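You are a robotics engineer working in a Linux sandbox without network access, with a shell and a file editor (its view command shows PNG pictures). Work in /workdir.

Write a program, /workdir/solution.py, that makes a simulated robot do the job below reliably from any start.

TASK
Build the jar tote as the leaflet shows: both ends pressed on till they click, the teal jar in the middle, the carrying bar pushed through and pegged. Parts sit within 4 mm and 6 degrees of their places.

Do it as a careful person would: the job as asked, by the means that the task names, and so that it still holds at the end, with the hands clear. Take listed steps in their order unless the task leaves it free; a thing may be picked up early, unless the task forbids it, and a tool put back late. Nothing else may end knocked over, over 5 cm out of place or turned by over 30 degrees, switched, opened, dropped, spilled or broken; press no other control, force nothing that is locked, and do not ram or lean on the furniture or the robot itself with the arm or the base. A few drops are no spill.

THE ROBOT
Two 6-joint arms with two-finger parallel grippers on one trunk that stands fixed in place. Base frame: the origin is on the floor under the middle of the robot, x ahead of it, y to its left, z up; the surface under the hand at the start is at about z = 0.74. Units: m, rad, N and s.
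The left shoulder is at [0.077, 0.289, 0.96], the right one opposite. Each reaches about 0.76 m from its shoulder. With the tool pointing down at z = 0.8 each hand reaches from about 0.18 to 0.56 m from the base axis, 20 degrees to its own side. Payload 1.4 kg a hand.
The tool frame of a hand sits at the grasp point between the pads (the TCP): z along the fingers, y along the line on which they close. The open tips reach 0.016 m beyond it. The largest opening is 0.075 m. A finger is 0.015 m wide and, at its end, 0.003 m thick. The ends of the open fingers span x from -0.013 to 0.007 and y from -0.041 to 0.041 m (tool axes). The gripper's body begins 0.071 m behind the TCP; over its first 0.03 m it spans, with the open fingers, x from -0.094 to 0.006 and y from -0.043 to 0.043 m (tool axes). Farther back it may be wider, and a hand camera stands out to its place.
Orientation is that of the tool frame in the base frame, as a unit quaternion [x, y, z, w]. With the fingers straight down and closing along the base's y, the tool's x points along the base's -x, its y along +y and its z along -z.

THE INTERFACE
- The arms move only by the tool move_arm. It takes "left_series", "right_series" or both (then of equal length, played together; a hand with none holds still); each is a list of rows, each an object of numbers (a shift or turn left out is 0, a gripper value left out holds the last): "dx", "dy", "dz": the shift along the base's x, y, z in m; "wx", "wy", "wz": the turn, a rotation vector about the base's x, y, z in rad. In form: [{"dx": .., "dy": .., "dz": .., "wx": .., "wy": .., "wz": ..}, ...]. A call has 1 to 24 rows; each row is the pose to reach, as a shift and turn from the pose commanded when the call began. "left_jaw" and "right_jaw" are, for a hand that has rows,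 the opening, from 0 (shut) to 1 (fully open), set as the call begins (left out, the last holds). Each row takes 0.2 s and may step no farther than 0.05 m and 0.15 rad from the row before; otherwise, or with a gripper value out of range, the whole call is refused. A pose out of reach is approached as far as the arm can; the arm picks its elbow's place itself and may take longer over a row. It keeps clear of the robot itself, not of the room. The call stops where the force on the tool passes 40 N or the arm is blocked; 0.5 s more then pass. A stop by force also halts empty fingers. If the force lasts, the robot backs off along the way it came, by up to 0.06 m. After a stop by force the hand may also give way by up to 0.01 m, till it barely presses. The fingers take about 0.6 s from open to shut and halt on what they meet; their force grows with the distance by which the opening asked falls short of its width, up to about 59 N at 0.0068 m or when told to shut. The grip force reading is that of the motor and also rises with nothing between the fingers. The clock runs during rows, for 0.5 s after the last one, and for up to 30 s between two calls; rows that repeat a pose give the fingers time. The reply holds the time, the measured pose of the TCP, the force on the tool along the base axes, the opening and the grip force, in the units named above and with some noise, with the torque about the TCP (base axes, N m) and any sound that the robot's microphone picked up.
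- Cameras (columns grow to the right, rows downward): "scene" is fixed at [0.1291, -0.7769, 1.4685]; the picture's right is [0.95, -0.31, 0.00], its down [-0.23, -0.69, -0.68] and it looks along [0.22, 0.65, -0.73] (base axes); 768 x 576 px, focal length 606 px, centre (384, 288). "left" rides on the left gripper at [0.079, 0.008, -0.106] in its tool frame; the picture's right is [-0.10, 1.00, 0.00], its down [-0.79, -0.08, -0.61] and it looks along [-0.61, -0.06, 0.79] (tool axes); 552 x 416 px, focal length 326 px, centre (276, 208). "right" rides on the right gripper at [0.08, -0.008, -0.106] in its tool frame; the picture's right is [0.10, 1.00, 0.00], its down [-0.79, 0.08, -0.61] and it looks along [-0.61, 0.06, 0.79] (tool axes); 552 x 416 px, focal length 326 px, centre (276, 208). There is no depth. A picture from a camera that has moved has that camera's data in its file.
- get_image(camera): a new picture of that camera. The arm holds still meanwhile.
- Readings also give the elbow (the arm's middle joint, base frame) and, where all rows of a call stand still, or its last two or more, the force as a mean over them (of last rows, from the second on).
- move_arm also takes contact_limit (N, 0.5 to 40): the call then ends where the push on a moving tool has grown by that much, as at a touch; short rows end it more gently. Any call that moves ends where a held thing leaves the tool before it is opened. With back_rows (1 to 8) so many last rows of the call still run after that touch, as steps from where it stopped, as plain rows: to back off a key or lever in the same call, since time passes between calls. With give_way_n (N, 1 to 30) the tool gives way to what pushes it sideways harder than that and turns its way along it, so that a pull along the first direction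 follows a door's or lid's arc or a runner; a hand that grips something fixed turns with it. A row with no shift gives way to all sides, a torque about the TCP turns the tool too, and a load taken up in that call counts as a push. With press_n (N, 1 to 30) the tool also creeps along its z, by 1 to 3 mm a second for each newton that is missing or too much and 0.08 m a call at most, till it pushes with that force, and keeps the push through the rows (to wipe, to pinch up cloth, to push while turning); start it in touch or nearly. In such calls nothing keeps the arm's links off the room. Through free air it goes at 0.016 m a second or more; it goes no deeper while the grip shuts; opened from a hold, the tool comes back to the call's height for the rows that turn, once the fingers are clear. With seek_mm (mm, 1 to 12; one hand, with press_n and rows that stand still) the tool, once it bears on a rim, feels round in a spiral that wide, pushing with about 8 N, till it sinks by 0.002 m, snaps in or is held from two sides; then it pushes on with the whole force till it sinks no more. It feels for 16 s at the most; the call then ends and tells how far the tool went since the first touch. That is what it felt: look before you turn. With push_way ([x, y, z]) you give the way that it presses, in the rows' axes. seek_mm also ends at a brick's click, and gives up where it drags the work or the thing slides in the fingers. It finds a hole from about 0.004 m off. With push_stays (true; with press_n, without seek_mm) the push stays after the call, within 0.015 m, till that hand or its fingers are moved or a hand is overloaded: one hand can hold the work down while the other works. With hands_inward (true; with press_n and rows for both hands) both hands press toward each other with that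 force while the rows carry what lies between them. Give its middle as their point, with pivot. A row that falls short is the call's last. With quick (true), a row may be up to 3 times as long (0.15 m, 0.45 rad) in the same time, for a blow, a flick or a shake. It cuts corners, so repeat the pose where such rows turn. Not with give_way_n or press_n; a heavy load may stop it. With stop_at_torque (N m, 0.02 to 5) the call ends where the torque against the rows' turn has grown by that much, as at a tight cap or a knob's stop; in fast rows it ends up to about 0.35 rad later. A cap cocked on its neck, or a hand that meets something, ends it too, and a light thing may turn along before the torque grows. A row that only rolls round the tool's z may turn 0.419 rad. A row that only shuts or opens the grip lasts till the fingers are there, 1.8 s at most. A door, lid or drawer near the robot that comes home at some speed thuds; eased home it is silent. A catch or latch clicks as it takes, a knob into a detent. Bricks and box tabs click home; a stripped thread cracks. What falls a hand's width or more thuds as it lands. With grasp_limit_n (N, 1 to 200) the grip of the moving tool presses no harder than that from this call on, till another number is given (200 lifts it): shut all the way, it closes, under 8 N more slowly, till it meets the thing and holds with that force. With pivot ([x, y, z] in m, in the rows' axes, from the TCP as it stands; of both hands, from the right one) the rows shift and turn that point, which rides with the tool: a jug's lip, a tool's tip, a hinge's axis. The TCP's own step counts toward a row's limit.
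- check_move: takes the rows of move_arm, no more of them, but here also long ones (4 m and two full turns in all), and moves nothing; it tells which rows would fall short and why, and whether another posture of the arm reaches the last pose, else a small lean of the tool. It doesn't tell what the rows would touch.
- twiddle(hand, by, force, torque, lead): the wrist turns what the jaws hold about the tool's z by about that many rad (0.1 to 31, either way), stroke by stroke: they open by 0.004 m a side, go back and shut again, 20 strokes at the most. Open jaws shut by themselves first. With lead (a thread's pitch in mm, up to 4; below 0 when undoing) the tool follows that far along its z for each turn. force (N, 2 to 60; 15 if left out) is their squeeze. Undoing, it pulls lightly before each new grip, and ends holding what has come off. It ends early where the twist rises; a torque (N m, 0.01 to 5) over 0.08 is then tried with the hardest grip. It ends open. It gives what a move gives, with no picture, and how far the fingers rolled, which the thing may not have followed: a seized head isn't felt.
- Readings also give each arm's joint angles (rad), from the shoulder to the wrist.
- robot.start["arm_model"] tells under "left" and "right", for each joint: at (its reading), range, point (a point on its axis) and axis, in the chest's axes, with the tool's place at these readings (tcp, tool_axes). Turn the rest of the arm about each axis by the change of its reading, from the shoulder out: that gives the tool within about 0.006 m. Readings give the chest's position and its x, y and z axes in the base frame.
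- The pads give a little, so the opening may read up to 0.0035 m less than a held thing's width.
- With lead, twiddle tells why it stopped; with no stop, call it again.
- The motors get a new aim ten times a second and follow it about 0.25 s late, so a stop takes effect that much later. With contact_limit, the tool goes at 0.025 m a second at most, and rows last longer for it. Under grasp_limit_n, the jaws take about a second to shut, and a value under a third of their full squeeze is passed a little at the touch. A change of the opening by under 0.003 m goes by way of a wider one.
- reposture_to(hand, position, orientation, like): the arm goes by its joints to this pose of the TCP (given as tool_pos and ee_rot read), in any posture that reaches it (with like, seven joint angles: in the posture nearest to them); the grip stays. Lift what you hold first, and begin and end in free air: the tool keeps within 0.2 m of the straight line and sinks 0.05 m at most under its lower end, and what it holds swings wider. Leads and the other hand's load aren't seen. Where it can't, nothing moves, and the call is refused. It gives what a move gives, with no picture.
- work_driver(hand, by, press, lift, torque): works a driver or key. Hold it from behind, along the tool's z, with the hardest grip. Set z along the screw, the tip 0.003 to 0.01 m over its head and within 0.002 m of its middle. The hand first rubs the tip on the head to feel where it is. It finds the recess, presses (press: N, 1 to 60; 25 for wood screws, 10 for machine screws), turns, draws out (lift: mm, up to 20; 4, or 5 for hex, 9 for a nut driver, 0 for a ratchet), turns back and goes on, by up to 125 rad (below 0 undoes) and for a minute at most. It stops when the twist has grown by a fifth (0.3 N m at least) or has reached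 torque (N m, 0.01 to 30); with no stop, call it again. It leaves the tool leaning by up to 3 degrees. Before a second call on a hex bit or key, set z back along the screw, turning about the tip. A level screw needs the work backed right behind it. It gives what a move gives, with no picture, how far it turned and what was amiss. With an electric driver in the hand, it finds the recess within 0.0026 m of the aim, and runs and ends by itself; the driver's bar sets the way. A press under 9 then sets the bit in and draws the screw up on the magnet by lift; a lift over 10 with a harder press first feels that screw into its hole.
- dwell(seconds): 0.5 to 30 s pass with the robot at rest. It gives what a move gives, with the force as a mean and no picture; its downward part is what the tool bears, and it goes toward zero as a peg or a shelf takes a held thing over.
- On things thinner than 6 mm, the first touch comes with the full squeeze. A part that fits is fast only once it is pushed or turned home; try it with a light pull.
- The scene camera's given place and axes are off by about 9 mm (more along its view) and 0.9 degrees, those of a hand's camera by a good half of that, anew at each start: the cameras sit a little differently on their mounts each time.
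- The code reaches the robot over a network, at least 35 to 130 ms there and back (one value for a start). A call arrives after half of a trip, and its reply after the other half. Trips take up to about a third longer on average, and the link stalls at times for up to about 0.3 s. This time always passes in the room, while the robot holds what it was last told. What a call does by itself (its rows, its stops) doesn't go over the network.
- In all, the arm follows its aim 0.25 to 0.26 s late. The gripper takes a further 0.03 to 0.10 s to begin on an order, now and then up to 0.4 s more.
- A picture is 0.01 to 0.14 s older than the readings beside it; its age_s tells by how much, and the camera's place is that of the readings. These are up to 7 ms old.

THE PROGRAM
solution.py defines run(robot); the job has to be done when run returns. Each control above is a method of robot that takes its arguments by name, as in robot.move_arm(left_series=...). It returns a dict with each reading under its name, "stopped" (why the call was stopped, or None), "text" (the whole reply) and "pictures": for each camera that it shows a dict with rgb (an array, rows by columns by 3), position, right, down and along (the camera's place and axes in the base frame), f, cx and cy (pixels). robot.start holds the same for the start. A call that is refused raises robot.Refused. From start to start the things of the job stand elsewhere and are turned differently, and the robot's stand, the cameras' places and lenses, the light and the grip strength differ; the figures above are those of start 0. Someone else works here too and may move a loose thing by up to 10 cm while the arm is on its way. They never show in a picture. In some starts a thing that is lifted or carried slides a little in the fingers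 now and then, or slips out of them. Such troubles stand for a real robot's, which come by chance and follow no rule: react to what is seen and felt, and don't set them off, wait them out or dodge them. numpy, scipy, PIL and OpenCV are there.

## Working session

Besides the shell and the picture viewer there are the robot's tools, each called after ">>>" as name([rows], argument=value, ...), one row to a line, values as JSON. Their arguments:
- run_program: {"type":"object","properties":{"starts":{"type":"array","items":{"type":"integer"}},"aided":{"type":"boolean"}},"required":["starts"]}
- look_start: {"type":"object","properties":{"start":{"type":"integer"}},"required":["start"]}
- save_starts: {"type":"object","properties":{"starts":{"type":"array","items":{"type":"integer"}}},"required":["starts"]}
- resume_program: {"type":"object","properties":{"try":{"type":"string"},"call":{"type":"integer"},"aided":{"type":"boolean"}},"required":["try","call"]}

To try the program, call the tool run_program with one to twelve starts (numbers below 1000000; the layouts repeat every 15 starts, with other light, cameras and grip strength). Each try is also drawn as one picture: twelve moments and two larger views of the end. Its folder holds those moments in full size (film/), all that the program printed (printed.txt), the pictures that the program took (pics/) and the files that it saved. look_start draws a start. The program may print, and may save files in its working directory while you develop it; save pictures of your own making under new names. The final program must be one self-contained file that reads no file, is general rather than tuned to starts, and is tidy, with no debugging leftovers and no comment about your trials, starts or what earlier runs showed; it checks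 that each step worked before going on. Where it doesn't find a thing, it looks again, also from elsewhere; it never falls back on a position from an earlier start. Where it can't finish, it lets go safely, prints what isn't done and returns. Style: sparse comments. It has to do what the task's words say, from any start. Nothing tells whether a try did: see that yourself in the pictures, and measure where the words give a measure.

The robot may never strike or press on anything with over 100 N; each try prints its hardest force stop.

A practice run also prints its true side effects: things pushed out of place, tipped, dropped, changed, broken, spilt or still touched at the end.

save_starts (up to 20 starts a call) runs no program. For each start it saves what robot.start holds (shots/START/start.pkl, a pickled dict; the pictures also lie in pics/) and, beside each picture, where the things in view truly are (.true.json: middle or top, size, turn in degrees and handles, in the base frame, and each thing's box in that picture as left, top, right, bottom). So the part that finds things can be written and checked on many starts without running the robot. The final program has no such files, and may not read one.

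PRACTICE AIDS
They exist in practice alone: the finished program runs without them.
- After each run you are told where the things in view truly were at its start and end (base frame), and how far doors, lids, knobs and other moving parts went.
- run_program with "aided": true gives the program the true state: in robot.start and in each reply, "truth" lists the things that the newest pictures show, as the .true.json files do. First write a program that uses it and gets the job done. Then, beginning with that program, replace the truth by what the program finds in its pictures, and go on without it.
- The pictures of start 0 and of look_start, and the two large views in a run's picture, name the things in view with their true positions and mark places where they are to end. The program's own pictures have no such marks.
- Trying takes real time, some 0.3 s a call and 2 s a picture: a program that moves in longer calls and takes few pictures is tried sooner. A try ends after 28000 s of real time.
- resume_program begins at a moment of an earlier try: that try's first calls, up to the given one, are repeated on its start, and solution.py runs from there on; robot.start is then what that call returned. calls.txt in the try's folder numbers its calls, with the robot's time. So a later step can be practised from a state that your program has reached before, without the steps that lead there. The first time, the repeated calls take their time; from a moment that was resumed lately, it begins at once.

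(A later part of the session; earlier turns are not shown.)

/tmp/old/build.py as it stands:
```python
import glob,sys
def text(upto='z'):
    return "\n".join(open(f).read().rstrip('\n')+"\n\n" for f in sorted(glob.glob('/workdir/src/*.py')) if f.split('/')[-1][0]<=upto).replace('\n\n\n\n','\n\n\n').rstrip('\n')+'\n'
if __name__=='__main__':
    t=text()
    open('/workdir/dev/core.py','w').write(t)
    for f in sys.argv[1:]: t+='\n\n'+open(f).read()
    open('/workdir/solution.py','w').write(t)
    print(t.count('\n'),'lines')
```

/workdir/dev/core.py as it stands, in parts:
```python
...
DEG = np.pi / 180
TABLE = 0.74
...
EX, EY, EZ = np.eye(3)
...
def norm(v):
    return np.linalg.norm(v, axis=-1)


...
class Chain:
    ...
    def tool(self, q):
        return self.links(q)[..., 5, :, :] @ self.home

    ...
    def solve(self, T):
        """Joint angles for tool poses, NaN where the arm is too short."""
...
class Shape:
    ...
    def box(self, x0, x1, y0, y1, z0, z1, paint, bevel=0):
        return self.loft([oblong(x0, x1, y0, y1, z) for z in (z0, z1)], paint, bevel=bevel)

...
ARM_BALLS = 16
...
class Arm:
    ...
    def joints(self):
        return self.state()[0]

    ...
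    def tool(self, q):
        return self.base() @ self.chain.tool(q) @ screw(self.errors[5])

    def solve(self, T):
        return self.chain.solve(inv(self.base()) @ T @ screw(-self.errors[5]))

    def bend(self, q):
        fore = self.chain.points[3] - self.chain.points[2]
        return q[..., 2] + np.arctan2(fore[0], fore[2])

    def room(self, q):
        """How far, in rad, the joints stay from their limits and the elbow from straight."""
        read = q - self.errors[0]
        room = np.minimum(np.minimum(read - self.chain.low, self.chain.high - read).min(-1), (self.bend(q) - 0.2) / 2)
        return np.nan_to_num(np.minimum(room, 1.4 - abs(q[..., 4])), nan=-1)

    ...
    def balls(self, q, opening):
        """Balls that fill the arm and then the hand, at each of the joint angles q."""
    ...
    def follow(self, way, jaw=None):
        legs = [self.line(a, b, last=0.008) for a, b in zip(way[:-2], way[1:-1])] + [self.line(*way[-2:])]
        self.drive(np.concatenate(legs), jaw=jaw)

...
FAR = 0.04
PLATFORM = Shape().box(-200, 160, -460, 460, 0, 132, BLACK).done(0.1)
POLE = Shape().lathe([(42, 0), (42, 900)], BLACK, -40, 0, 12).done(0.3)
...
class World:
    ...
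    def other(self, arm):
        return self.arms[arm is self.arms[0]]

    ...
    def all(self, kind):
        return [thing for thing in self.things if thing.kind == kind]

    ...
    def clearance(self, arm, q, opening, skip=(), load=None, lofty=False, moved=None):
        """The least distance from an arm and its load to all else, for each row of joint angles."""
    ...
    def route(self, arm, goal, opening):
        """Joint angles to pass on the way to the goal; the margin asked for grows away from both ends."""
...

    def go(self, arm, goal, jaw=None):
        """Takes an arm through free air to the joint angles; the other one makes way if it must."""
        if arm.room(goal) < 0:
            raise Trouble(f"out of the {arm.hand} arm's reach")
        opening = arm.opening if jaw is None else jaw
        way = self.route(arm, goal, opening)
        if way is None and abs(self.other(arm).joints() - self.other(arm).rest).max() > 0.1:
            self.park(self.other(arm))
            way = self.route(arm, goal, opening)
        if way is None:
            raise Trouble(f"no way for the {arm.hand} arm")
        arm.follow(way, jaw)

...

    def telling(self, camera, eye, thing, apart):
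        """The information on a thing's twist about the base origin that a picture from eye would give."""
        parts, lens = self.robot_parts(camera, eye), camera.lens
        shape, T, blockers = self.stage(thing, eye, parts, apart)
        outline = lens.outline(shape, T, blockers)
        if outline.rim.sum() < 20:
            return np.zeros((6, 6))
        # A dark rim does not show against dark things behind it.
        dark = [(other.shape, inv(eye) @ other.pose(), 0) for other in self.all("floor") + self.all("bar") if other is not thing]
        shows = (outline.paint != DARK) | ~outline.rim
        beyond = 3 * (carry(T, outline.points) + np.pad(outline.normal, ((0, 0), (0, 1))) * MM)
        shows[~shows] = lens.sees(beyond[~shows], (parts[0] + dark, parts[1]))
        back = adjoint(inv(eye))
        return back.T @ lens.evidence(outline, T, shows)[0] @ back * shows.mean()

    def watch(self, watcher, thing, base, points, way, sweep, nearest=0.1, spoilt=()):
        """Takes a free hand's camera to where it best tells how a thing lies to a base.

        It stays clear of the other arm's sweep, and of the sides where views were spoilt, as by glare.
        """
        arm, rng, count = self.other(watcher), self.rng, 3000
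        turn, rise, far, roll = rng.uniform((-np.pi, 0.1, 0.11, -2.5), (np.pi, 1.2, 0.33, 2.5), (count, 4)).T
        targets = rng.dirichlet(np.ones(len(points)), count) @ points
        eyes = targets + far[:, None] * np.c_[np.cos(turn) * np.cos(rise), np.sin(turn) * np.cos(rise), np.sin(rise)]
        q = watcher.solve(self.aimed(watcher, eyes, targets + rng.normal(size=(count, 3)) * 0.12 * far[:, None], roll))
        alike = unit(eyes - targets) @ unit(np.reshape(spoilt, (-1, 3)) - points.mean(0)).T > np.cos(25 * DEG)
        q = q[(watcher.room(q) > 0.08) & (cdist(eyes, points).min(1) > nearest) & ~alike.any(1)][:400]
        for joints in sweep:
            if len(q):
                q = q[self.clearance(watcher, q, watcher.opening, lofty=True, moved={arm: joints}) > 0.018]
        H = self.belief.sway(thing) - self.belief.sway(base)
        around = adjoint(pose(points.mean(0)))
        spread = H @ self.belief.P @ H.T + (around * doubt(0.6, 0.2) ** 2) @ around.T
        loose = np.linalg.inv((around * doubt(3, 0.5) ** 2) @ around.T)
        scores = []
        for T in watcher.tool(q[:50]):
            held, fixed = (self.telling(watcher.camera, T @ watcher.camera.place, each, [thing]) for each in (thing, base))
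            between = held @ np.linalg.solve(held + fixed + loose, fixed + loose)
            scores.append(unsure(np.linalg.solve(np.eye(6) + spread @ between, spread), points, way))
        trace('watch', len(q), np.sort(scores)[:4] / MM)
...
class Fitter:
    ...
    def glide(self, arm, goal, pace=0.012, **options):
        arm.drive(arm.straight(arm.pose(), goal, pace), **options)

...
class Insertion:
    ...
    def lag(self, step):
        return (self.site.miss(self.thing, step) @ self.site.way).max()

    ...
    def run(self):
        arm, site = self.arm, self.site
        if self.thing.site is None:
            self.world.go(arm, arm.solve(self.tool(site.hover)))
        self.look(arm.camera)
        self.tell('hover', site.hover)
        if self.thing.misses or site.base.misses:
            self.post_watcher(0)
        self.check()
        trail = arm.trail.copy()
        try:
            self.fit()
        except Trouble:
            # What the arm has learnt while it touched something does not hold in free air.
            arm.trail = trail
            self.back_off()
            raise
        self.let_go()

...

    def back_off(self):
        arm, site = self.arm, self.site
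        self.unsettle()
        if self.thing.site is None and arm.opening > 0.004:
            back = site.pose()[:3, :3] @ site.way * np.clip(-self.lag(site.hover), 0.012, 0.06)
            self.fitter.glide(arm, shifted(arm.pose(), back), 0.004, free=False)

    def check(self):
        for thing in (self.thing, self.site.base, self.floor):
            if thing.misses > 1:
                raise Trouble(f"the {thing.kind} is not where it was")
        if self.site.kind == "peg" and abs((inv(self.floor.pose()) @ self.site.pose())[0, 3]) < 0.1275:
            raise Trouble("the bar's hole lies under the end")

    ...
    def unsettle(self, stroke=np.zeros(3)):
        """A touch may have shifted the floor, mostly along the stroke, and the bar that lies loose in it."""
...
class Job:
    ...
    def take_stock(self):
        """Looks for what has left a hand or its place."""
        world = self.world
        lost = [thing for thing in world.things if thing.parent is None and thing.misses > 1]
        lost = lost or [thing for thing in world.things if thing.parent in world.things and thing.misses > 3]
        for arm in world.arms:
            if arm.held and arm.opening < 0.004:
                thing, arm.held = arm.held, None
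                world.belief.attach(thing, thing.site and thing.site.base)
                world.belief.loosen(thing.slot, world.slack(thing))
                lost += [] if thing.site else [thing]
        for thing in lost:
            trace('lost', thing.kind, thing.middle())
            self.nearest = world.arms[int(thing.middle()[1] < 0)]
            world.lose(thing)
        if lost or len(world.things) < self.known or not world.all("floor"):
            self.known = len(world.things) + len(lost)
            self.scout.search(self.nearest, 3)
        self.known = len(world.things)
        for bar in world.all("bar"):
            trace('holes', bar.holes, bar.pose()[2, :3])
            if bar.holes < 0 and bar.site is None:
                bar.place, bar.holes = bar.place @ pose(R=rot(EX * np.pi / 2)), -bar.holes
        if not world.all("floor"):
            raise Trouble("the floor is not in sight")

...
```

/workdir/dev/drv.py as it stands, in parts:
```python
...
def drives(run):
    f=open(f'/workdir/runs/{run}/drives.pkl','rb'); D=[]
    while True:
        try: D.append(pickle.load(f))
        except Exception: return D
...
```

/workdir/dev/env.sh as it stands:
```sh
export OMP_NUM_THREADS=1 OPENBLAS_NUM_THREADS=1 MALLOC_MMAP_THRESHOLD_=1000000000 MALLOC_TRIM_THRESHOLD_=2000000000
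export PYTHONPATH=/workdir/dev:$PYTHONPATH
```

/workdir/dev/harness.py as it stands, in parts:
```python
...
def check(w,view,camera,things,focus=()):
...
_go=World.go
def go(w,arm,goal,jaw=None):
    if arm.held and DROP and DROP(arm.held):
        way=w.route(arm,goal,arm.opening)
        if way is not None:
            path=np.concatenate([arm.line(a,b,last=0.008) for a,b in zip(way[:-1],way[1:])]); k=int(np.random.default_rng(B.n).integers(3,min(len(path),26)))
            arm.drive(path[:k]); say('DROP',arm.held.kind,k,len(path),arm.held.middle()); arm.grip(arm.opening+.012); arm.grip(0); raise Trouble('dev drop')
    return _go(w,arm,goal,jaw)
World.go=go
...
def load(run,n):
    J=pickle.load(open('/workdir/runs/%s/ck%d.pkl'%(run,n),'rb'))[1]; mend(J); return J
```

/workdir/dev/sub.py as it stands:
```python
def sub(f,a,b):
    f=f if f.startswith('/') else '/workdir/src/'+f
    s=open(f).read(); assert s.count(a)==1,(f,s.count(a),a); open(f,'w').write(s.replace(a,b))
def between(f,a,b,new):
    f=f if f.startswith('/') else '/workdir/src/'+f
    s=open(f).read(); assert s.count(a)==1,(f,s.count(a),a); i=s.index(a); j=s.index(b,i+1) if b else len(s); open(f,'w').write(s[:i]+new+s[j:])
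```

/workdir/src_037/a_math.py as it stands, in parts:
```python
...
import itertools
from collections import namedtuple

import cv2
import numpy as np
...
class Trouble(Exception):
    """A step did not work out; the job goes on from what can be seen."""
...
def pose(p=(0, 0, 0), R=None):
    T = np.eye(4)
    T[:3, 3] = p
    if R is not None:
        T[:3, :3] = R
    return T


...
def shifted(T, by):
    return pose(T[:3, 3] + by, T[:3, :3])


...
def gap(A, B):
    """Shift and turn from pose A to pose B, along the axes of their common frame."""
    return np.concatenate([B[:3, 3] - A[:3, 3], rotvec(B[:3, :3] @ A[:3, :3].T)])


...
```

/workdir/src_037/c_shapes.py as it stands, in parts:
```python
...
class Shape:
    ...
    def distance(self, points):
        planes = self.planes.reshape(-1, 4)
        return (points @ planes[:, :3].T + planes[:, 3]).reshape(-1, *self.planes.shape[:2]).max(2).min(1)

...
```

```bash
cd /workdir; grep -n -B14 -A14 "TROUBLE" runs/043_start259/live.txt | cut -c1-200 | sed -n '25,120p'; grep -n -B14 -A6 "TROUBLE" runs/043_start264/live.txt | cut -c1-200
```

```text
361-[357 t700 c87] confirm [ 9.15  0.35 -5.51]
362:[358 t703 c87] TROUBLE the bar is not where it was
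363-[358 t703 c87] == checkpoint 23
364-[358 t703 c87] holes 4 [-0.01 -0.02  1.  ]
365-[358 t703 c87] plan bar 1.883 right [-60.   0.   2.] [ 0.5   0.   -0.87] tip 0
366-[360 t706 c88] look right flo+0.82/0.8/288 bar+*1.01/0.8/136
367-[360 t706 c88] confirm [0.63 0.31 0.65]
368-[362 t708 c88] look right flo+0.74/0.8/390 bar+*0.92/0.7/166
369-[362 t708 c88] confirm [0.18 0.36 1.81]
370-[363 t711 c88] at grasp [-0.1 -0.   1.3  0.2 -0.5  0. ]
371-[364 t713 c88] width 0.0151
372-[365 t713 c88]    swept bar 0.88 138 -> 0.97 126 [-16.   0.   0.   0.   0.   0.]
373-[365 t713 c89] look right flo+0.79/0.7/320 bar+*0.97/0.6/126
374-[365 t713 c89] hold [16.7  0.1 -7.4 -0.1  1.3 -0. ]
375-[365 t713 c89] == checkpoint 24
376-[365 t713 c89] holes 4 [-0.02 -0.01  1.  ]
--
454-[441 t868 c104]    seen [[0.5, 0.6, 2.5]] tilt [ 0.3  0.  -0.1] sd 1.07  F [ 3.6 -2.6  0.2]
455-[442 t870 c104]    in [[-0.1, 0.9, 3.9]] tilt [0.4 0.  0.3] sd 1.13  F [ 3.1 -2.7  1.1]
456-[443 t870 c105] look right flo+0.89/0.8/323 bar+*0.94/0.9/158 peg?*
457-[443 t870 c105]    seen [[0.6, 0.7, 4.0]] tilt [0.4 0.1 0.4] sd 1.24  F [ 3.1 -2.7  1.1]
458-[447 t876 c105] look left flo+1.02/0.9/110 bar+*1.04/0.9/27 peg+*1.02/0.9/33
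459-[448 t876 c105] look right flo+0.89/0.8/321 bar+*0.95/0.9/157 peg+*0.97/0.6/24
460-[448 t876 c106] watch 303 [0.86 0.91 0.91 0.95]
461-[451 t884 c107] bar at [ -0.34   0.1  157.52] 0
462-[451 t884 c107] left [ 0.1  0.4  0.2 -0.1 -0.3  0. ] 0 True
463-[451 t884 c107] == checkpoint 29
464-[451 t884 c107] holes 4 [ 0.   -0.01  1.  ]
465-[451 t884 c108] plan peg 1.753 right [-3.06  0.   47.57] [ 0.77  0.   -0.64] tip 0
466-[456 t902 c108] look right peg+*0.82/0.6/83 blo+0.97/0.8/151
467-[456 t902 c108] confirm [ 0.17  0.54 -0.2 ]
468:[457 t904 c108] TROUBLE the right arm was stopped: out of reach
469-[457 t904 c108] == checkpoint 30
470-[457 t904 c108] holes 4 [ 0.   -0.01  1.  ]
471-[457 t904 c109] plan peg 2.342 right [-3.06  0.   47.57] [ 0.77  0.   -0.64] tip 0
472:[458 t905 c109] TROUBLE the right arm was stopped: out of reach
473-[458 t905 c109] == checkpoint 31
474-[458 t905 c109] holes 4 [ 0.   -0.01  1.  ]
475-[458 t905 c109] plan peg 2.923 right [ 0.  0. 45.] [ 0.77  0.   -0.64] tip 0
476-[460 t907 c109] look right peg+*0.85/0.6/85 blo+0.97/0.8/150
477-[460 t907 c109] confirm [ 0.71  0.35 -0.38]
478:[461 t908 c109] TROUBLE the right arm was stopped: out of reach
479-[461 t908 c109] == checkpoint 32
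480-[461 t908 c109] holes 4 [ 0.   -0.01  1.  ]
481-[461 t908 c109] plan peg 2.753 right [-3.06  0.   47.57] [ 0.77  0.   -0.64] tip 0
482-[463 t910 c110] look right peg+*0.86/0.6/91 blo+0.95/0.8/166
483-[463 t910 c110] confirm [ 1.04  0.47 -0.29]
484:[464 t911 c110] TROUBLE the right arm was stopped: out of reach
485-[464 t911 c110] == checkpoint 33
486-[464 t911 c110] holes 4 [ 0.   -0.01  1.  ]
487-[464 t911 c110] plan peg 3.881 right [-3.06  0.   47.57] [ 0.77  0.   -0.64] tip 0
488-[466 t913 c110] look right peg+*0.85/0.6/80 blo+0.97/0.8/147
489-[466 t913 c110] confirm [ 0.91 -0.13  0.29]
490-[468 t916 c110] look right peg+*0.83/0.5/90 blo+0.90/0.8/163
491-[468 t916 c110] confirm [ 0.98  0.47 -0.58]
492-[469 t920 c110] at grasp [ 0.2  0.4  0.4  0.1 -0.1  0.2]
493-[470 t922 c110] width 0.0125
494-[472 t925 c110] look right peg+*0.87/0.5/74 blo+0.99/0.8/154
495-[472 t925 c110] hold [ 0.2  0.3 -0.3 -0.2 -0.1  0.3]
496-[472 t925 c110] == checkpoint 34
497-[472 t925 c110] holes 4 [ 0.   -0.01  1.  ]
498-[476 t936 c111] look right flo+0.94/0.9/204 bar+*1.01/0.6/46 peg+*0.97/0.8/74
439-[435 t860 c103]    seen [[1.0, -0.0, -0.6]] tilt [0.1 0.1 0.1] sd 0.45  F [ 1.  -0.2  0.3]
440-[436 t864 c103]    in [[1.3, 0.0, 0.6]] tilt [-0.2 -0.5  0.1] sd 0.58  F [ 0.  -0.1  1.9]
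441-[437 t864 c103] look left flo+0.89/0.5/830 bar+*0.96/0.9/142 peg+*0.95/0.6/19
442-[437 t864 c103]    seen [[-0.3, -0.1, 0.9]] tilt [-0.2 -0.5  0.1] sd 0.48  F [ 0.  -0.1  1.9]
443-[438 t867 c103]    in [[-0.5, -0.9, 0.6]] tilt [ 0.  -0.2 -0.3] sd 0.62  F [-0.5 -1.3  1.5]
444-[439 t867 c104] look left flo+0.89/0.6/836 bar+*0.94/0.9/135 peg+*0.84/0.5/17
445-[439 t867 c104]    seen [[-0.5, -0.1, 0.6]] tilt [ 0.1 -0.2 -0.3] sd 0.57  F [-0.5 -1.3  1.5]
446-[443 t873 c104] look right flo+0.96/0.8/239 bar+*1.00/0.7/68 peg+*0.99/0.8/55
447-[444 t873 c105] look left flo+0.90/0.6/833 bar+*0.95/0.9/141 peg+*0.92/0.8/23
448-[444 t873 c106] watch 107 [0.9  0.91 0.94 0.94]
449-[448 t890 c112] bar at [  0.04  -0.41 157.08] 0
450-[448 t890 c112] left [-0.1  0.1  0.2  0.2 -0.1 -0. ] 0 True
451-[448 t890 c112] == checkpoint 27
452-[448 t890 c112] holes 4 [-0. -0.  1.]
453:[448 t890 c117] TROUBLE the right arm is hemmed in
454-[448 t890 c117] == checkpoint 28
455-[448 t890 c117] holes 4 [-0. -0.  1.]
456:[448 t890 c121] TROUBLE the right arm is hemmed in
457-[448 t890 c121] == checkpoint 29
458-[448 t890 c121] holes 4 [-0. -0.  1.]
459-[451 t915 c125] watch 309 [0.79 0.79 0.83 0.85]
460-[454 t925 c127] watch 292 [0.72 0.82 0.82 0.82]
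461-[457 t932 c128] final [ 0.6  0.1  0.   1.   0.  -0. ] [-0.7 -0.2 -0.   0.4 -0.  -0.1] [-0.3  0.2  0.   0.  -0.  -0.1] [ 0.4 -0.3 -0.   0.2  0.   0.1] [ 0.1 -0.5 -1.1 -0.1  0.1 -0.2] [-1.1  0.4 -0.
462-[459 t938 c128] UNDONE [] troubles 2 MB 222
```

```bash
cd /workdir; . dev/env.sh; python - <<'E'
import pickle,numpy as np,harness
from harness import *
def it(f):
    with open(f,'rb') as h:
        while True:
            try: yield pickle.load(h)
            except EOFError: return
J=load('043_start259',457); w=J.world; a=w.arms[1]
print('limits',a.chain.low,a.chain.high)
print('read',a.read,'joints',a.joints(),'bend',a.bend(a.read),a.bend(a.joints()),'room',a.room(a.joints()))
print(a.reply['text'][:900])
for n in (458,461,464):
    J=load('043_start259',n); a=J.world.arms[1]; print(n,a.read,a.bend(a.read),a.bend(a.joints()),a.errors[0]/DEG); print(a.reply['text'][:300].split('\n')[0])
for d in it('/workdir/runs/043_start259/drives.pkl'):
    if 452<=d['n']<=472: print(d['n'],d['h'],d['read'],'bend read %.3f aim %.3f q %.3f'%(a.bend(d['read']),a.bend(d['aim']),a.bend(d['q'])), d['aim']-d['read'])
E
```

```text
limits [-2.58 -1.54 -1.54 -3.11 -1.54 -2.06] [ 3.02  2.06  1.48 -0.03  1.54  2.06]
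read [ 0.61 -0.05  1.02 -0.79 -0.83 -1.84] joints [ 0.61 -0.05  1.02 -0.76 -0.85 -1.84] bend 2.3527203570788853 2.355639358047715 room 0.21838661906410706
time: 903.6
left_tool_pos: [0.2936, 0.306, 1.0079]
left_ee_rot: [0.019, 0.978, 0.015, 0.209]
left_force: [1.6, -0.6, 1.4]
left_wrist_torque: [0.0, 0.04, -0.03]
left_grip_width: 0.0287
left_grasp_force: 0.0
left_joint angles: [-0.003, -0.365, 0.0, 2.023, 1.061, 1.592, -0.045]
left_elbow: [-0.014, 0.3023, 1.2092]
right_tool_pos: [0.25, -0.2818, 0.8396]
right_ee_rot: [0.495, 0.766, -0.215, 0.35]
right_force: [0.6, -0.1, 0.9]
right_wrist_torque: [-0.02, 0.04, 0.01]
right_grip_width: 0.0301
right_grasp_force: 0.1
right_joint angles: [0.613, -0.052, 0.0, 2.594, 0.785, 2.403, 1.841]
right_elbow: [0.0636, -0.2956, 1.2223]
right hand out of reach, approached as far as the arm can: row 2 (row 2: the arm would meet the robot's body; short by 0.008 m and 0.017 rad)
right joints allow a turn about the tool's z of: [0.175, 0.0]
chest position: [-0.0, 0.0001, 0.96]
chest axes: [[1.0, 0.0, 0.0], [0.0, 1
458 [ 0.61 -0.05  1.02 -0.79 -0.83 -1.84] 2.3531416838531323 2.35601656598746 [ 0.01  0.13 -0.12  1.44 -1.32  0.28]
time: 905.1
461 [ 0.59 -0.05  1.05 -0.84 -0.84 -1.82] 2.3828850067733196 2.385898480669992 [ 0.02  0.09 -0.03  1.46 -1.32  0.27]
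time: 908.2
464 [ 0.6  -0.06  1.04 -0.81 -0.82 -1.84] 2.375324052084876 2.380154917666656 [ 0.02  0.07  0.03  1.46 -1.32  0.26]
time: 911.1
452 left [ 0.   -0.36  0.45 -0.51  0.02 -0.05] bend read 1.780 aim 1.787 q 1.782 [ 0.01 -0.    0.01 -0.01 -0.    0.  ]
455 right [ 0.61 -0.05  1.02 -0.79 -0.83 -1.84] bend read 2.352 aim 2.362 q 2.353 [ 0.01  0.    0.01 -0.01 -0.01 -0.01]
459 right [ 0.6  -0.06  1.04 -0.82 -0.84 -1.82] bend read 2.374 aim 2.382 q 2.377 [-0.   -0.01  0.01 -0.01 -0.01  0.  ]
462 right [ 0.6  -0.05  1.04 -0.81 -0.82 -1.84] bend read 2.373 aim 2.368 q 2.377 [ 0.01 -0.01 -0.01  0.    0.01 -0.01]
465 right [ 0.62 -0.06  1.01 -0.77 -0.82 -1.86] bend read 2.341 aim 2.336 q 2.346 [ 0.01 -0.01 -0.01  0.   -0.01 -0.01]
467 right [ 0.61  0.07  1.08 -0.97 -0.83 -1.84] bend read 2.411 aim 2.419 q 2.414 [ 0.    0.01  0.01 -0.01 -0.01 -0.01]
469 right [ 0.5   0.11  1.15 -1.2  -0.85 -1.68] bend read 2.479 aim 2.485 q 2.481 [-0.    0.01  0.01 -0.   -0.01 -0.  ]
471 right [ 0.5  -0.08  1.08 -0.93 -0.85 -1.67] bend read 2.408 aim 2.399 q 2.411 [ 0.   -0.01 -0.01  0.01 -0.   -0.01]
```

```bash
cd /workdir; . dev/env.sh; grep -l "robot's body\|out of reach" runs/0[34]*/live.txt | head -20; cat > dev/t_body.py <<'E'
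import pickle,numpy as np,harness,glob,re
from harness import *
for f in sorted(glob.glob('/workdir/runs/0[2-9]*/live.txt')):
    run=f.split('/')[-2]
    for l in open(f):
        if 'TROUBLE' in l and 'stopped: out of reach' in l:
            n=int(l[1:].split()[0])
            try: J=load(run,n)
            except Exception as e: print(run,n,'no ck'); continue
            w=J.world; a=w.arms['right' in l]
            t=[x for x in a.reply['text'].split('\n') if 'out of reach' in x]
            b=a.balls(a.joints()[None],a.opening)[0]
            d=PLATFORM.distance(b[:,:3]-TABLE*EZ)-b[:,3]; d2=POLE.distance(b[:,:3]-TABLE*EZ)-b[:,3]
            i=d[4:].argmin()+4
            hand,upper=b[ARM_BALLS:ARM_BALLS+28,None],b[None,:4]
            print(run,n,a.hand,'plat %.3f ball %d'%(d[i],i),b[i].round(3),'pole %.3f'%d2.min(),'self %.3f'%(norm(hand[...,:3]-upper[...,:3])-hand[...,3]-upper[...,3]).min(),t[0][50:] if t else '')
E
python dev/t_body.py; grep -n "def hand_balls" -A22 src/c_shapes.py
```

```text
runs/040_start250/live.txt
runs/043_start259/live.txt
runs/043_start263/live.txt
040_start250 186 left plat 0.085 ball 4 [0.28 0.32 1.01 0.05] pole 0.230 self 0.161 rm can: row 4 (row 4: joint 4 at its end (1 is at the shoulder); short by 0.003 m and 0.0 rad)
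043_start259 457 right plat 0.008 ball 16 [ 0.19 -0.16  0.85  0.02] pole 0.211 self 0.065 arm can: row 2 (row 2: the arm would meet the robot's body; short by 0.008 m and 0.017 rad)
043_start259 458 right plat 0.008 ball 16 [ 0.19 -0.16  0.85  0.02] pole 0.211 self 0.065 arm can: row 2 (row 2: the arm would meet the robot's body; short by 0.004 m and 0.017 rad)
043_start259 461 right plat 0.009 ball 16 [ 0.19 -0.16  0.85  0.02] pole 0.214 self 0.066 arm can: row 3 (row 3: the arm would meet the robot's body; short by 0.007 m and 0.0 rad)
043_start259 464 right plat 0.006 ball 16 [ 0.19 -0.16  0.85  0.02] pole 0.210 self 0.062 arm can: row 1 (row 1: the arm would meet the robot's body; short by 0.004 m and 0.017 rad)
043_start263 393 left plat 0.191 ball 47 [0.27 0.3  1.07 0.  ] pole 0.214 self 0.055 rm can: row 6 (row 6: joint 4 at its end (1 is at the shoulder); short by 0.007 m and 0.017 rad)
230:def hand_balls(opening):
231-    """Balls, as centre and radius in the tool's frame, that fill a hand; the fingers' come last."""
232-    half = opening / 2
233-    balls = [(85, 0, -118, 22)] + [(x, 0, -126, 11) for x in (55, 35, 15, -5)]
234-    balls += [(-44, 0, z, 31) for z in (-105, -135, -165)] + [(-80, 0, -100, 19)]
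235-    balls += [(x, y, -72, 19) for x in (-78, -44, -10) for y in (-32, 0, 32)]
236-    balls += [(x, y, -55, 11) for x in np.linspace(-86, -2, 5) for y in (-half - 17, half + 17)]
237-    for z, count in ((13.5, 2), (5, 3), (-4, 3), (-14, 3), (-26, 3), (-40, 3)):
238-        back, front, inner, outer = (np.interp(z, FINGER[:, 4], column) for column in FINGER.T[:4])
239-        radius = max(2.5, (outer - inner) / 2)
240-        for x, side in itertools.product(np.linspace(back + radius, front - radius, count), (-1, 1)):
241-            balls.append((x, side * (half + outer - radius), z, radius))
242-    return np.array(balls) * MM
243-
244-
245-FINGER_BALLS = 34
```

```bash
cd /workdir; grep -v "stops so far': [0-9]*} $" runs/043_start263/live.txt | tail -42 | cut -c1-230; cat src/g_find.py
```

```text
[531 t1162 c179] look right blo+1.04/0.5/15 bar+*1.01/0.8/138
[531 t1162 c179] confirm [ 0.37  0.89 -0.07]
[533 t1164 c180] look right blo+1.03/0.9/47 bar+*0.96/0.8/165
[533 t1164 c180] confirm [-0.   1.  -0.1]
[534 t1167 c180] at grasp [ 0.7  0.1  0.6 -0.4 -0.1 -0.2]
[535 t1169 c180] width 0.0149
[537 t1172 c180]    wide bar 0.54 143 -> 0.97 122 [ 0.1  6.7 28.  -9.7 -2.4  0.7]
[537 t1172 c180] look right bar+*0.97/0.6/122
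[537 t1172 c180] hold [-16.5   0.1  16.7  -0.2 -11.9  -0.1]
[537 t1172 c180] == checkpoint 27
[537 t1172 c180] holes 4 [ 0.09 -0.01  1.  ]
[539 t1183 c181]    >> stopped in row 20 (right hand): the arm was blocked; the commanded pose is now the measured one {'stops so far': 2, 'stopped in row 20 (right hand)': 'the arm was blocked; the commanded pose is now the measu
[539 t1183 c181] TROUBLE the right arm was stopped: stopped in row 20 (right hand): the arm was blocked; the commanded pose is now the measured one
[539 t1183 c181] == checkpoint 28
[539 t1183 c181] holes 4 [-0.7  -0.29  0.65]
[540 t1187 c181]    >> stopped in row 19 (right hand): the arm was blocked; the commanded pose is now the measured one pop 
[540 t1187 c181] TROUBLE the right arm was stopped: stopped in row 19 (right hand): the arm was blocked; the commanded pose is now the measured one
[540 t1187 c181] == checkpoint 29
[540 t1187 c181] holes 4 [-0.75  0.31  0.59]
[541 t1192 c181]    >> stopped in row 20 (right hand): the arm was blocked; the commanded pose is now the measured one {'the left forearm leant on something, up to 4 N': '', 'stops so far': 4, 'stopped in row 20 (right hand)': 'th
[541 t1192 c181] TROUBLE the right arm was stopped: stopped in row 20 (right hand): the arm was blocked; the commanded pose is now the measured one
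[541 t1192 c181] == checkpoint 30
[541 t1192 c181] holes 4 [-0.61  0.47  0.64]
[541 t1192 c189] regrasp 0 inf 0.6478 150
[542 t1204 c189]    >> stopped in row 18 (right hand): the arm was blocked; the commanded pose is now the measured one {'stops so far': 5, 'stopped in row 18 (right hand)': 'the arm was blocked; the commanded pose is now the measu
[542 t1204 c189] TROUBLE the right arm was stopped: stopped in row 18 (right hand): the arm was blocked; the commanded pose is now the measured one
[542 t1204 c189] == checkpoint 31
[542 t1204 c189] holes 4 [-0.82 -0.28  0.5 ]
[542 t1204 c192] regrasp 0 15 12.39 150
[543 t1212 c192]    >> stopped in row 20 (right hand): the arm was blocked; the commanded pose is now the measured one thud 
[543 t1212 c192] TROUBLE the right arm was stopped: stopped in row 20 (right hand): the arm was blocked; the commanded pose is now the measured one
[543 t1212 c192] == checkpoint 32
[543 t1212 c192] holes 4 [-0.68 -0.52  0.51]
[543 t1212 c195] regrasp 0 15 12.36 150
[546 t1221 c196] look right bar?*
[551 t1232 c197] look right flo-0.04/0.1/131 bar?*
[551 t1232 c197] == checkpoint 33
[551 t1232 c197] holes 4 [-0.05 -0.01  1.  ]
[551 t1232 c197] plan bar's first end 4.254 right [60.  0.  2.] [ 0.5   0.   -0.87] tip 0
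[552 t1235 c198]    >> stopped in row 3 (right hand): the held thing left the tool; the commanded pose is now the measured one {'stops so far': 6, 'stopped in row 3 (right hand)': 'the held thing left the tool; the commanded pose 
[552 t1235 c198] TROUBLE the right arm was stopped: stopped in row 3 (right hand): the held thing left the tool; the commanded pose is now the measured one
[554 t1243 c198] UNDONE ["bar's first end", 'peg', 'peg'] troubles 14 MB 210
# ---------------------------------------------------------------- finding the things

ROUND = ("jar", "teal jar", "peg")
HOLDERS = {"end": "stand", "peg": "block"}
# How each kind may lie on the table; the first way is the upright one.
RESTS = {kind: [np.eye(4)] for kind in SHAPES}
RESTS["end"].append(pose((-0.085, 0, 0.008), rot(EY * np.pi / 2)))
RESTS["slat"].append(pose((0, 0.014, 0.006), rot(EX * np.pi / 2)))
RESTS["bar"] = [pose(0.008 * EZ), pose(0.008 * EZ, rot(EX * np.pi / 2))]
RESTS["jar"] += [pose((-0.03, 0, 0.025), rot(EY * np.pi / 2)), pose(0.06 * EZ, rot(EY * np.pi))]
RESTS["teal jar"] = RESTS["jar"]
RESTS["peg"] += [pose((-0.026, 0, 0.007), rot(EY * np.pi / 2)), pose(0.0522 * EZ, rot(EY * np.pi))]
WORK_AREA = np.array([(0.17, -0.62), (0.7, 0.52)])
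# Shoulder, elbow and wrist for looking at the near, middle and far part of the table.
GAZES = np.array([(-0.11, 0.3, -0.14), (-0.12, 0.14, -0.22), (0.02, -0.04, -0.34)])


def overlap(a, b):
    if norm(a.middle() - b.middle()) > a.shape.radius + b.shape.radius:
        return False
    if {a.kind, b.kind} == {"peg", "block"} and abs(a.pose()[2, 3] - b.pose()[2, 3]) > 0.004:
        return False
    return any((second.shape.distance(carry(inv(second.pose()) @ first.pose(), first.shape.dots[:200])) < -0.002).any()
               or norm(first.middle() - second.middle()) < 0.008 for first, second in ((a, b), (b, a)))


def leeway(kind, place, askew):
    """How far from a guess a thing may lie, one column a way; askew is 0 for one that lies flat, and up to 1."""
    ways = np.diag(doubt((35, 35, 0.15 + 20 * askew), (0.05 + 14 * askew, 0.05 + 14 * askew, 14)))
    if kind in ROUND:
        ways[3:] -= np.outer(place[:3, 2], place[:3, 2]) @ ways[3:]
    return ways


def lowest(shape, T):
    return carry(T, shape.corners)[:, 2].min()


def levelled(thing):
    """The nearest pose in which a thing rests flat on the table."""
    T = thing.pose()
    up = T[2, :3]
    faces = [EZ * np.sign(up[2]), unit(up * (1, 1, 0))] if thing.kind in ROUND else np.diag(np.sign(up))
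    T = turned(T, np.cross(T[:3, :3] @ max(faces, key=up.dot), EZ), thing.middle())
    return shifted(T, (TABLE - lowest(thing.shape, T)) * EZ)


class Scout:
    """Finds the things that the world lacks, and how far the free table reaches."""

    def __init__(self, world):
        self.world, self.mirages, self.area = world, [], WORK_AREA.copy()

    def lacking(self):
        return [kind for kind, count in STOCK.items() if len(self.world.all(kind)) < count]

    def seeds(self, view, eye, known):
        """The pixels over the work area that show none of the known things."""
        u = np.dstack(np.meshgrid(*(np.arange(0, n, 4) for n in view.size))).reshape(-1, 2)
        rays = view.rays(u) @ eye[:3, :3].T
        spots = eye[:2, 3] + rays[:, :2] * (TABLE + 0.02 - eye[2, 3]) / np.minimum(rays[:, 2:], -1e-3)
        area = ((spots > self.area[0]) & (spots < self.area[1])).all(1).reshape(view.size[::-1] // 4)
        known = view.silhouette([(thing.shape, inv(eye) @ thing.pose(), 0) for thing in known])
        return cv2.resize(area.astype(np.uint8), tuple(view.size)) * (1 - view.covered) * (1 - known)

    def guesses(self, view, eye, kind, effort):
        """Where a thing may be: upright; with some effort also lying; with more also leaning on other things."""
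        world, shape = self.world, SHAPES[kind]
        rests = RESTS[kind][:1 + effort]
        if effort > 1 and kind in GRASPS:
            tilts = [pose(R=rot(world.rng.normal(size=3) * (0.15, 0.25 * (effort - 1) ** 1.5, 0))) @ rest
                     for rest in rests[:2] + 2 * rests[:2][-1:]]
            rests = rests + [shifted(T, (world.rng.uniform(0, 0.025) - lowest(shape, T)) * EZ) for T in tilts]
        bare = self.seeds(view, eye, world.things)
        anywhere = self.seeds(view, eye, world.all(kind)) if effort > 1 else bare
        return [place for i, rest in enumerate(rests) for place in
                view.guesses(shape, rest, eye, anywhere if i > 3 else bare, world.rng)[:STOCK.get(kind, 1) + 3]]

    def candidates(self, view, camera, kind, effort):
        """Sightings of new things of a kind, the best first; each with its merit, its guess and how askew it may be."""
        world, shape, eye = self.world, SHAPES[kind], camera.pose()
        parts, found, sway = world.robot_parts(camera, eye), [], world.belief.spread(None, camera)
        places = [(holder.pose() @ pose(seat), True) for holder in world.all(HOLDERS.get(kind)) for seat in SEATS[kind]]
        for place, sunk in places + [(place, False) for place in self.guesses(view, eye, kind, effort)]:
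            trial = Thing(kind, shape, place)
            leaning = kind in GRASPS and not sunk and (effort > 1 or (effort and self.crowded(trial)))
            if self.taken(trial, world.all(kind) if leaning else world.things):
                continue
            blockers, fits = world.stage(trial, eye, parts)[2], []
            for askew in range(1 + leaning):
                own = adjoint(inv(eye)) @ trial.sway() @ leeway(kind, place, askew) * (0.05 if sunk else 1)
                start = fits[0].pose if fits and fits[0].support > 0.7 else inv(eye) @ place
                fits.append(view.find(shape, start, own @ own.T + sway, blockers, world.rng, within=3 + 3 * askew))
            fit, askew = (fits[-1], 1) if fits[-1].support > fits[0].support + 0.04 else (fits[0], 0.25 * leaning)
            trial.place, share = eye @ fit.pose, fit.count / view.whole(shape, fit.pose) + 0.3 * sunk
            merit = min(fit.support - 0.78, (share - 0.75) / 2)
            if share > 0.55 and fit.count > 50:
                merit = max(merit, fit.support - 0.92)
            merit -= 0.1 * any(norm(trial.middle() - spot) < 0.025 for name, spot in self.mirages if name == kind)
            absurd = leaning and (lowest(shape, trial.place) < TABLE - 0.015 or (kind == "peg" and self.in_tote(trial)))
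            if (merit > -0.15 and fit.count >= 15 and fit.colour > 0.35 and not absurd
                    and self.surroundings(view, eye, trial, blockers) > (0.6 if leaning else 0.3)):
                found.append((merit, fit, place, askew))
        return sorted(found, key=lambda each: -each[1].support - 0.3 * each[1].colour - 0.2 * each[0])

    def crowded(self, trial):
        return self.world.spare(carry(trial.pose(), trial.shape.probes), np.zeros(48), [trial]).min() < 0.02

    def taken(self, trial, things):
        return any(thing.shape.radius > 0.6 * trial.shape.radius and overlap(trial, thing) for thing in things)

    def in_tote(self, thing):
        floor, = self.world.all("floor")
        return (abs(carry(inv(floor.pose()) @ thing.pose(), thing.shape.probes)[:, :2]) < (0.13, 0.055)).all(1).any()

    def surroundings(self, view, eye, trial, blockers):
        """How well the table shows round a thing's foot, as it does not round one drawn on the leaflet."""
        ring = carry(trial.pose(), trial.shape.probes) + circle(0.012, 0, sides=48)
        X = carry(inv(eye), ring * (1, 1, 0) + TABLE * EZ)
        X = X[view.sees(X, (blockers[0] + [(trial.shape, inv(eye) @ trial.pose(), MM)], blockers[1]))]
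        return 1 if len(X) < 8 else likeness(view.sample(view.tones, view.project(X)), GREEN).mean()

    def discover(self, view, camera, kind, effort, ease):
        world = self.world
        for merit, sighting, place, askew in self.candidates(view, camera, kind, effort):
            trial = Thing(kind, SHAPES[kind], camera.pose() @ sighting.pose)
            weak = merit < -ease * (2.5 if askew == 0.25 else 1)
            if weak or len(world.all(kind)) == STOCK.get(kind) or self.taken(trial, world.things):
                continue
            for smaller in [thing for thing in world.things if overlap(trial, thing) and thing.parent is None]:
                world.forget(smaller)
            thing = world.add(kind, place, leeway(kind, place, askew))
            thing.askew = askew > 0
            world.accept(thing, camera, sighting)
            trace('found', kind, thing.middle(), thing.pose()[2, :3], '%.2f %.2f %d merit %.2f' % (*sighting[3:], merit), askew)
            if kind == "full stand":
                return self.unpack(thing)

    def verify(self, thing):
        """Looks at a thing from close by, and from other sides till it is clear how it lies, or that it is not there."""
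        world, seen = self.world, 0
        floor, = world.all("floor")
        free = [arm for arm in world.arms if arm.held is None]
        watcher = min(free, key=lambda arm: norm(arm.chain.points[0] - thing.middle()))
        world.park(world.other(watcher))
        for _ in range(3):
            seen += world.examine(watcher, thing)
            tips = carry(inv(floor.pose()) @ thing.pose(), thing.shape.probes[:2])
            vague = unsure(world.belief.spread(thing, floor), tips, 0 * EZ)
            if thing.misses > seen or (seen > thing.askew and vague < 0.003 and thing.clearest > 0.75):
                break
        trace('verified', thing.kind, seen, thing.misses, vague / MM, thing.middle(), thing.pose()[2, :3])
        if thing.misses > seen or not seen or thing.clearest < 0.75:
            self.mirages.append((thing.kind, thing.middle()))
            return world.lose(thing)
        thing.hits += 1
        if thing.askew:
            self.level(thing)

    def level(self, thing):
        """A thing that is seen to lie nearly flat on the table does so exactly."""
        flat_pose, probes = levelled(thing), thing.shape.probes
        off = (carry(thing.pose(), probes) - carry(flat_pose, probes))[:, 2]
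        if off.max() < 0.004 or not self.crowded(thing):
            there = adjoint(pose(-thing.middle()))
            information = there.T @ np.diag(np.array([0, 0, 1, 1, 1, 0]) / doubt(0.2, 0.1) ** 2) @ there
            self.world.belief.learn(thing, None, flat_pose, information)
            thing.askew = False

    def unpack(self, stand):
        stand.kind, stand.shape = "stand", SHAPES["stand"]
        for seat in SEATS["end"]:
            end = self.world.add("end", pose(seat), doubt((1, 3, 0.3), (0.1, 1, 0.5)))
            end.parent = stand
            self.world.belief.attach(end, None)

    def scan(self, camera, effort=0):
        world, ease = self.world, 0.04 * min(max(effort - 1, 0), 1)
        view = world.picture(camera)
        world.check(view, camera, world.things, world.all("slat") + world.all("bar"))
        for thing in [thing for thing in world.things if thing.parent is None and thing.misses > min(thing.hits, 2)]:
            world.lose(thing)
        if not world.all("floor"):
            self.discover(view, camera, "floor", 0, ease)
        if not world.all("floor") or world.vagueness(world.all("floor")[0], camera) > 0.008:
            return view
        if not world.all("stand") and not world.all("end"):
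            self.discover(view, camera, "full stand", 0, ease + 0.08)
        for kind in self.lacking():
            if effort or kind not in ("stand", "end"):
                self.discover(view, camera, kind, effort, ease)
        if camera.parent is not None:
            X = carry(inv(camera.pose()), GRID)
            world.green |= view.frames(X) & (view.sample(view.paint_map(GREEN, 4), view.project(X) / 2) > 0.6)
        return view

    def bounds(self):
        """Puts the wall where the table's green ends on the left, and the leaflet where it ends ahead."""
        world, x, y = self.world, GRID[0, :, 0], GRID[:, 0, 1]
        for thing in world.things:
            world.green |= thing.shape.distance(carry(inv(thing.pose()), GRID.reshape(-1, 3))).reshape(len(y), -1) < 0.03
        world.wall = np.median(np.where(world.green, y[:, None], 0).max(0)[(x > 0.25) & (x < 0.5)]) + 0.01
        self.area[1, 1] = world.wall
        middle = (y > -0.5) & (y < 0.3)
        bands = np.lib.stride_tricks.sliding_window_view(np.where(world.green, x, 0).max(1)[middle], 40)
        first = np.sort(bands, 1)[:, -12:].mean(1).argmin()
        world.leaflet = np.percentile(bands[first], 60) + 0.005, y[middle][first + 20]

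    def viewpoints(self, first, stray):
        """Takes the free hands' cameras over the table, and yields one at each stop."""
        world = self.world
        for arm in (first, world.other(first)):
            turns = (0.6, -0.25) if arm.hand == "right" else (-0.7, 0.0)
            for turn, gazes in zip(turns, (GAZES[[1, 2, 0]], GAZES) if arm.held is None else ()):
                world.park(world.other(arm))
                for gaze in gazes:
                    aside = world.rng.uniform(-stray, stray, 6) * (0.25, 0.05, 0, 0, 0.15, 0.5)
                    world.go(arm, np.r_[turn, gaze, 0, 0] + aside, jaw=0.02)
                    yield arm.camera
                if turn > 0.5:
                    yield world.scene

    def survey(self):
        for camera in self.viewpoints(self.world.arms[1], 0):
            self.scan(camera)
        self.bounds()

    def search(self, first, rounds):
        """Looks from ever new places till each thing is known and has been seen again."""
        world = self.world
        for again in range(rounds):
            for camera in self.viewpoints(first, 1):
                self.scan(camera, 1 + again)
                self.verify_new()
                if not self.lacking() and all(thing.hits for thing in world.things):
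                    return

    def verify_new(self):
        world = self.world
        for thing in [thing for thing in world.things if not thing.hits and thing.kind in GRASPS]:
            if thing in world.things and thing.parent is None and any(floor.hits for floor in world.all("floor")):
                self.verify(thing)
```

```bash
cd /workdir; . dev/env.sh; head -20 src/a_math.py; cat > dev/ed21.py <<'E'
from sub import *
sub('f_world','''        for joints in sweep:
            if len(q):
                q = q[self.clearance(watcher, q, watcher.opening, lofty=True, moved={arm: joints}) > 0.018]
''','''        for joints in sweep:
            moved = {arm: joints, arm.held: arm.held and arm.tool(joints) @ arm.held.place}
            if len(q):
                q = q[self.clearance(watcher, q, watcher.opening, lofty=True, moved=moved) > 0.018]
''')
sub('f_world',"It stays clear of the other arm's sweep, and of the sides where views were spoilt, as by glare.",
    "It stays clear of the sweep of the other arm and its load, and of the sides where views were spoilt, as by glare.")
between('f_world','    def go(self, arm, goal, jaw=None):','    def telling(','''    def go(self, arm, goal, jaw=None, ask=True):
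        """Takes an arm through free air to the joint angles; the other one is asked to make way if it must."""
        if arm.room(goal) < 0:
            raise Trouble(f"out of the {arm.hand} arm's reach")
        opening = arm.opening if jaw is None else jaw
        way = self.route(arm, goal, opening)
        if way is None and ask:
            self.park(self.other(arm), ask=False)
            way = self.route(arm, goal, opening)
        if way is None:
            raise Trouble(f"no way for the {arm.hand} arm")
        arm.follow(way, jaw)

    def park(self, arm, ask=True):
        if abs(arm.joints() - arm.rest).max() > 0.1 and not (arm.held and arm.held.site):
            self.go(arm, arm.rest, ask=ask)

''')
sub('f_world','box(-200, 160, -460','box(-200, 169, -460')
sub('i_skill','''        arm, site = self.arm, self.site
        if self.thing.site is None:
            self.world.go(arm, arm.solve(self.tool(site.hover)))
''','''        arm, site = self.arm, self.site
        self.world.park(self.world.other(arm))
        if self.thing.site is None:
            self.world.go(arm, arm.solve(self.tool(site.hover)))
''')
between('i_skill','    def back_off(self):','    def check(self):','''    def back_off(self):
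        """Draws a loose part straight back till it is clear of the tote."""
        arm, site = self.arm, self.site
        self.unsettle()
        back = np.clip(-self.lag(site.hover), 0.012, norm(gap(site.hover, site.stages[-1][-1])[:3]))
        goal = shifted(arm.pose(), site.pose()[:3, :3] @ site.way * back)
        for _ in range(3):
            if self.thing.site is None and arm.opening > 0.004:
                with suppress(Trouble):
                    return self.fitter.glide(arm, goal, 0.004, free=False)

''')
sub('j_job','''        if lost or len(world.things) < self.known or not world.all("floor"):''','''        if lost or len(world.things) < self.known or not self.scout.anchored():''')
sub('j_job','''        if not world.all("floor"):
            raise Trouble("the floor is not in sight")''','''        if not self.scout.anchored():
            raise Trouble("the floor is not in sight")''')
sub('g_find','''    def seeds(self''','''    def anchored(self):
        """Whether the floor, which all else is measured from, has been seen where it is believed to be."""
        return any(floor.hits for floor in self.world.all("floor"))

    def seeds(self''')
sub('g_find','''and any(floor.hits for floor in world.all("floor")):''','''and self.anchored():''')
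sub('a_math','from collections import namedtuple\n','from collections import namedtuple\nfrom contextlib import suppress\n')
E
cat dev/sub.py; cd dev; python ed21.py && sed -i 's/^def go(w,arm,goal,jaw=None):/def go(w,arm,goal,jaw=None,**k):/; s/return _go(w,arm,goal,jaw)/return _go(w,arm,goal,jaw,**k)/' harness.py && python build.py && python -c "import core, harness"
```

```text
"""Builds the jar tote: ends, slats, jars, carrying bar and pegs, each steered by the cameras."""
import functools
import itertools
from collections import namedtuple

import cv2
import numpy as np
from scipy.sparse.csgraph import dijkstra
from scipy.spatial import ConvexHull, KDTree
from scipy.spatial.distance import cdist
from scipy.spatial.transform import Rotation

MM = 0.001
DEG = np.pi / 180
TABLE = 0.74
HANDS = ("left", "right")
EX, EY, EZ = np.eye(3)


class Trouble(Exception):
def sub(f,a,b):
    f=f if f.startswith('/') else '/workdir/src/'+f
    s=open(f).read(); assert s.count(a)==1,(f,s.count(a),a); open(f,'w').write(s.replace(a,b))
def between(f,a,b,new):
    f=f if f.startswith('/') else '/workdir/src/'+f
    s=open(f).read(); assert s.count(a)==1,(f,s.count(a),a); i=s.index(a); j=s.index(b,i+1) if b else len(s); open(f,'w').write(s[:i]+new+s[j:])Traceback (most recent call last):
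  File "/workdir/dev/ed21.py", line 2, in <module>
    sub('f_world','''        for joints in sweep:
    ~~~^^^^^^^^^^^^^^^^^^^^^^^^^^^^^^^^^^^^^^^^^^
                if len(q):
                ^^^^^^^^^^
    ...<4 lines>...
                    q = q[self.clearance(watcher, q, watcher.opening, lofty=True, moved=moved) > 0.018]
                    ^^^^^^^^^^^^^^^^^^^^^^^^^^^^^^^^^^^^^^^^^^^^^^^^^^^^^^^^^^^^^^^^^^^^^^^^^^^^^^^^^^^
    ''')
    ^^^^
  File "/workdir/dev/sub.py", line 3, in sub
    s=open(f).read(); assert s.count(a)==1,(f,s.count(a),a); open(f,'w').write(s.replace(a,b))
      ~~~~^^^
FileNotFoundError: [Errno 2] No such file or directory: '/workdir/src/f_world'
```

```bash
cd /workdir/dev; . ./env.sh; sed -i -E "s/(sub|between)\('([a-j]_[a-z]+)'/\1('\2.py'/" ed21.py; python ed21.py && sed -i 's/^def go(w,arm,goal,jaw=None):/def go(w,arm,goal,jaw=None,**k):/; s/return _go(w,arm,goal,jaw)/return _go(w,arm,goal,jaw,**k)/' harness.py && python build.py && python -c "import core, harness"; cat /workdir/solution.py | head -8
```

```text
2691 lines
import sys; sys.path.insert(0,'/workdir/dev')
import harness
from harness import *
import resource,traceback
PLAN={}
def run(robot):
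    bot,J=begin(robot); st=int(os.getcwd().split('start')[-1])
    if J is None:
```

```bash
cd /workdir; . dev/env.sh; python - <<'E'
import cv2,glob,numpy as np
ims=[]
for r in ('043_start265','043_start267'):
    fs=sorted(glob.glob(f'/workdir/runs/{r}/pics/*.png'),key=lambda f:int(f.split('/')[-1].split('_')[0]))[-3:]
    ims.append(np.hstack([cv2.resize(cv2.imread(f)[::-1,::-1],(552,416)) for f in fs]))
cv2.imwrite('/workdir/dev/m1.png',np.vstack(ims))
E
grep -h "final" runs/043_start26[57]/live.txt | cut -c1-600
```

```text
[506 t1001 c114] final [-0.3 -0.   0.  -0.2 -0.   0.1] [ 0.1  0.2  0.   0.6  0.  -0.1] [-0.8 -0.   0.   0.1  0.  -0.1] [ 0.3  0.9 -1.2  0.  -0.1 -0.1] [ 1.4  1.3 -0.  -0.  -0.1 -0. ] [ 0.3  1.3 -0.1 -0.7 -0.1  0. ] [ 0.1 -0.2 -0.1  0.  -0.  -0. ] [ 0.1 -0.1 -0.1 -0.   0.1  0.1] [ 0.6 -0.2 -0.  -0.1 -0.  -0. ] [ 0.7  0.2 -0.1 -0.1 -0.1  0. ] [ 0.3  1.2 -0.1  0.2 -0.   0. ] [-0.4 -0.1 -0.  -0.1 -0.  -0. ]
[429 t868 c101] final [-0.4  0.   0.   0.  -0.2  0. ] [-0.4  0.   0.1  0.  -0.1  0. ] [-0.7 -0.   0.   0.3 -0.  -0.2] [-0.6  0.1  0.   0.2 -0.  -0.1] [-1.1 -0.6 -0.9 -0.8  0.  -0.2] [-0.1  1.1  0.1  0.   0.   0. ] [-0.8 -0.2  0.   0.7 -0.   0. ] [ 1.2 -0.2  0.  -0.1  0.   0. ] [ 0.2 -0.2 -0.  -0.1 -0.1  0. ] [-1.  -1.3 -0.   1.   0.1  0. ] [-0.5 -0.1 -0.  -0.3 -0.  -0.1] [-1.  -0.4  0.1  0.1  0.2  0. ]
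```

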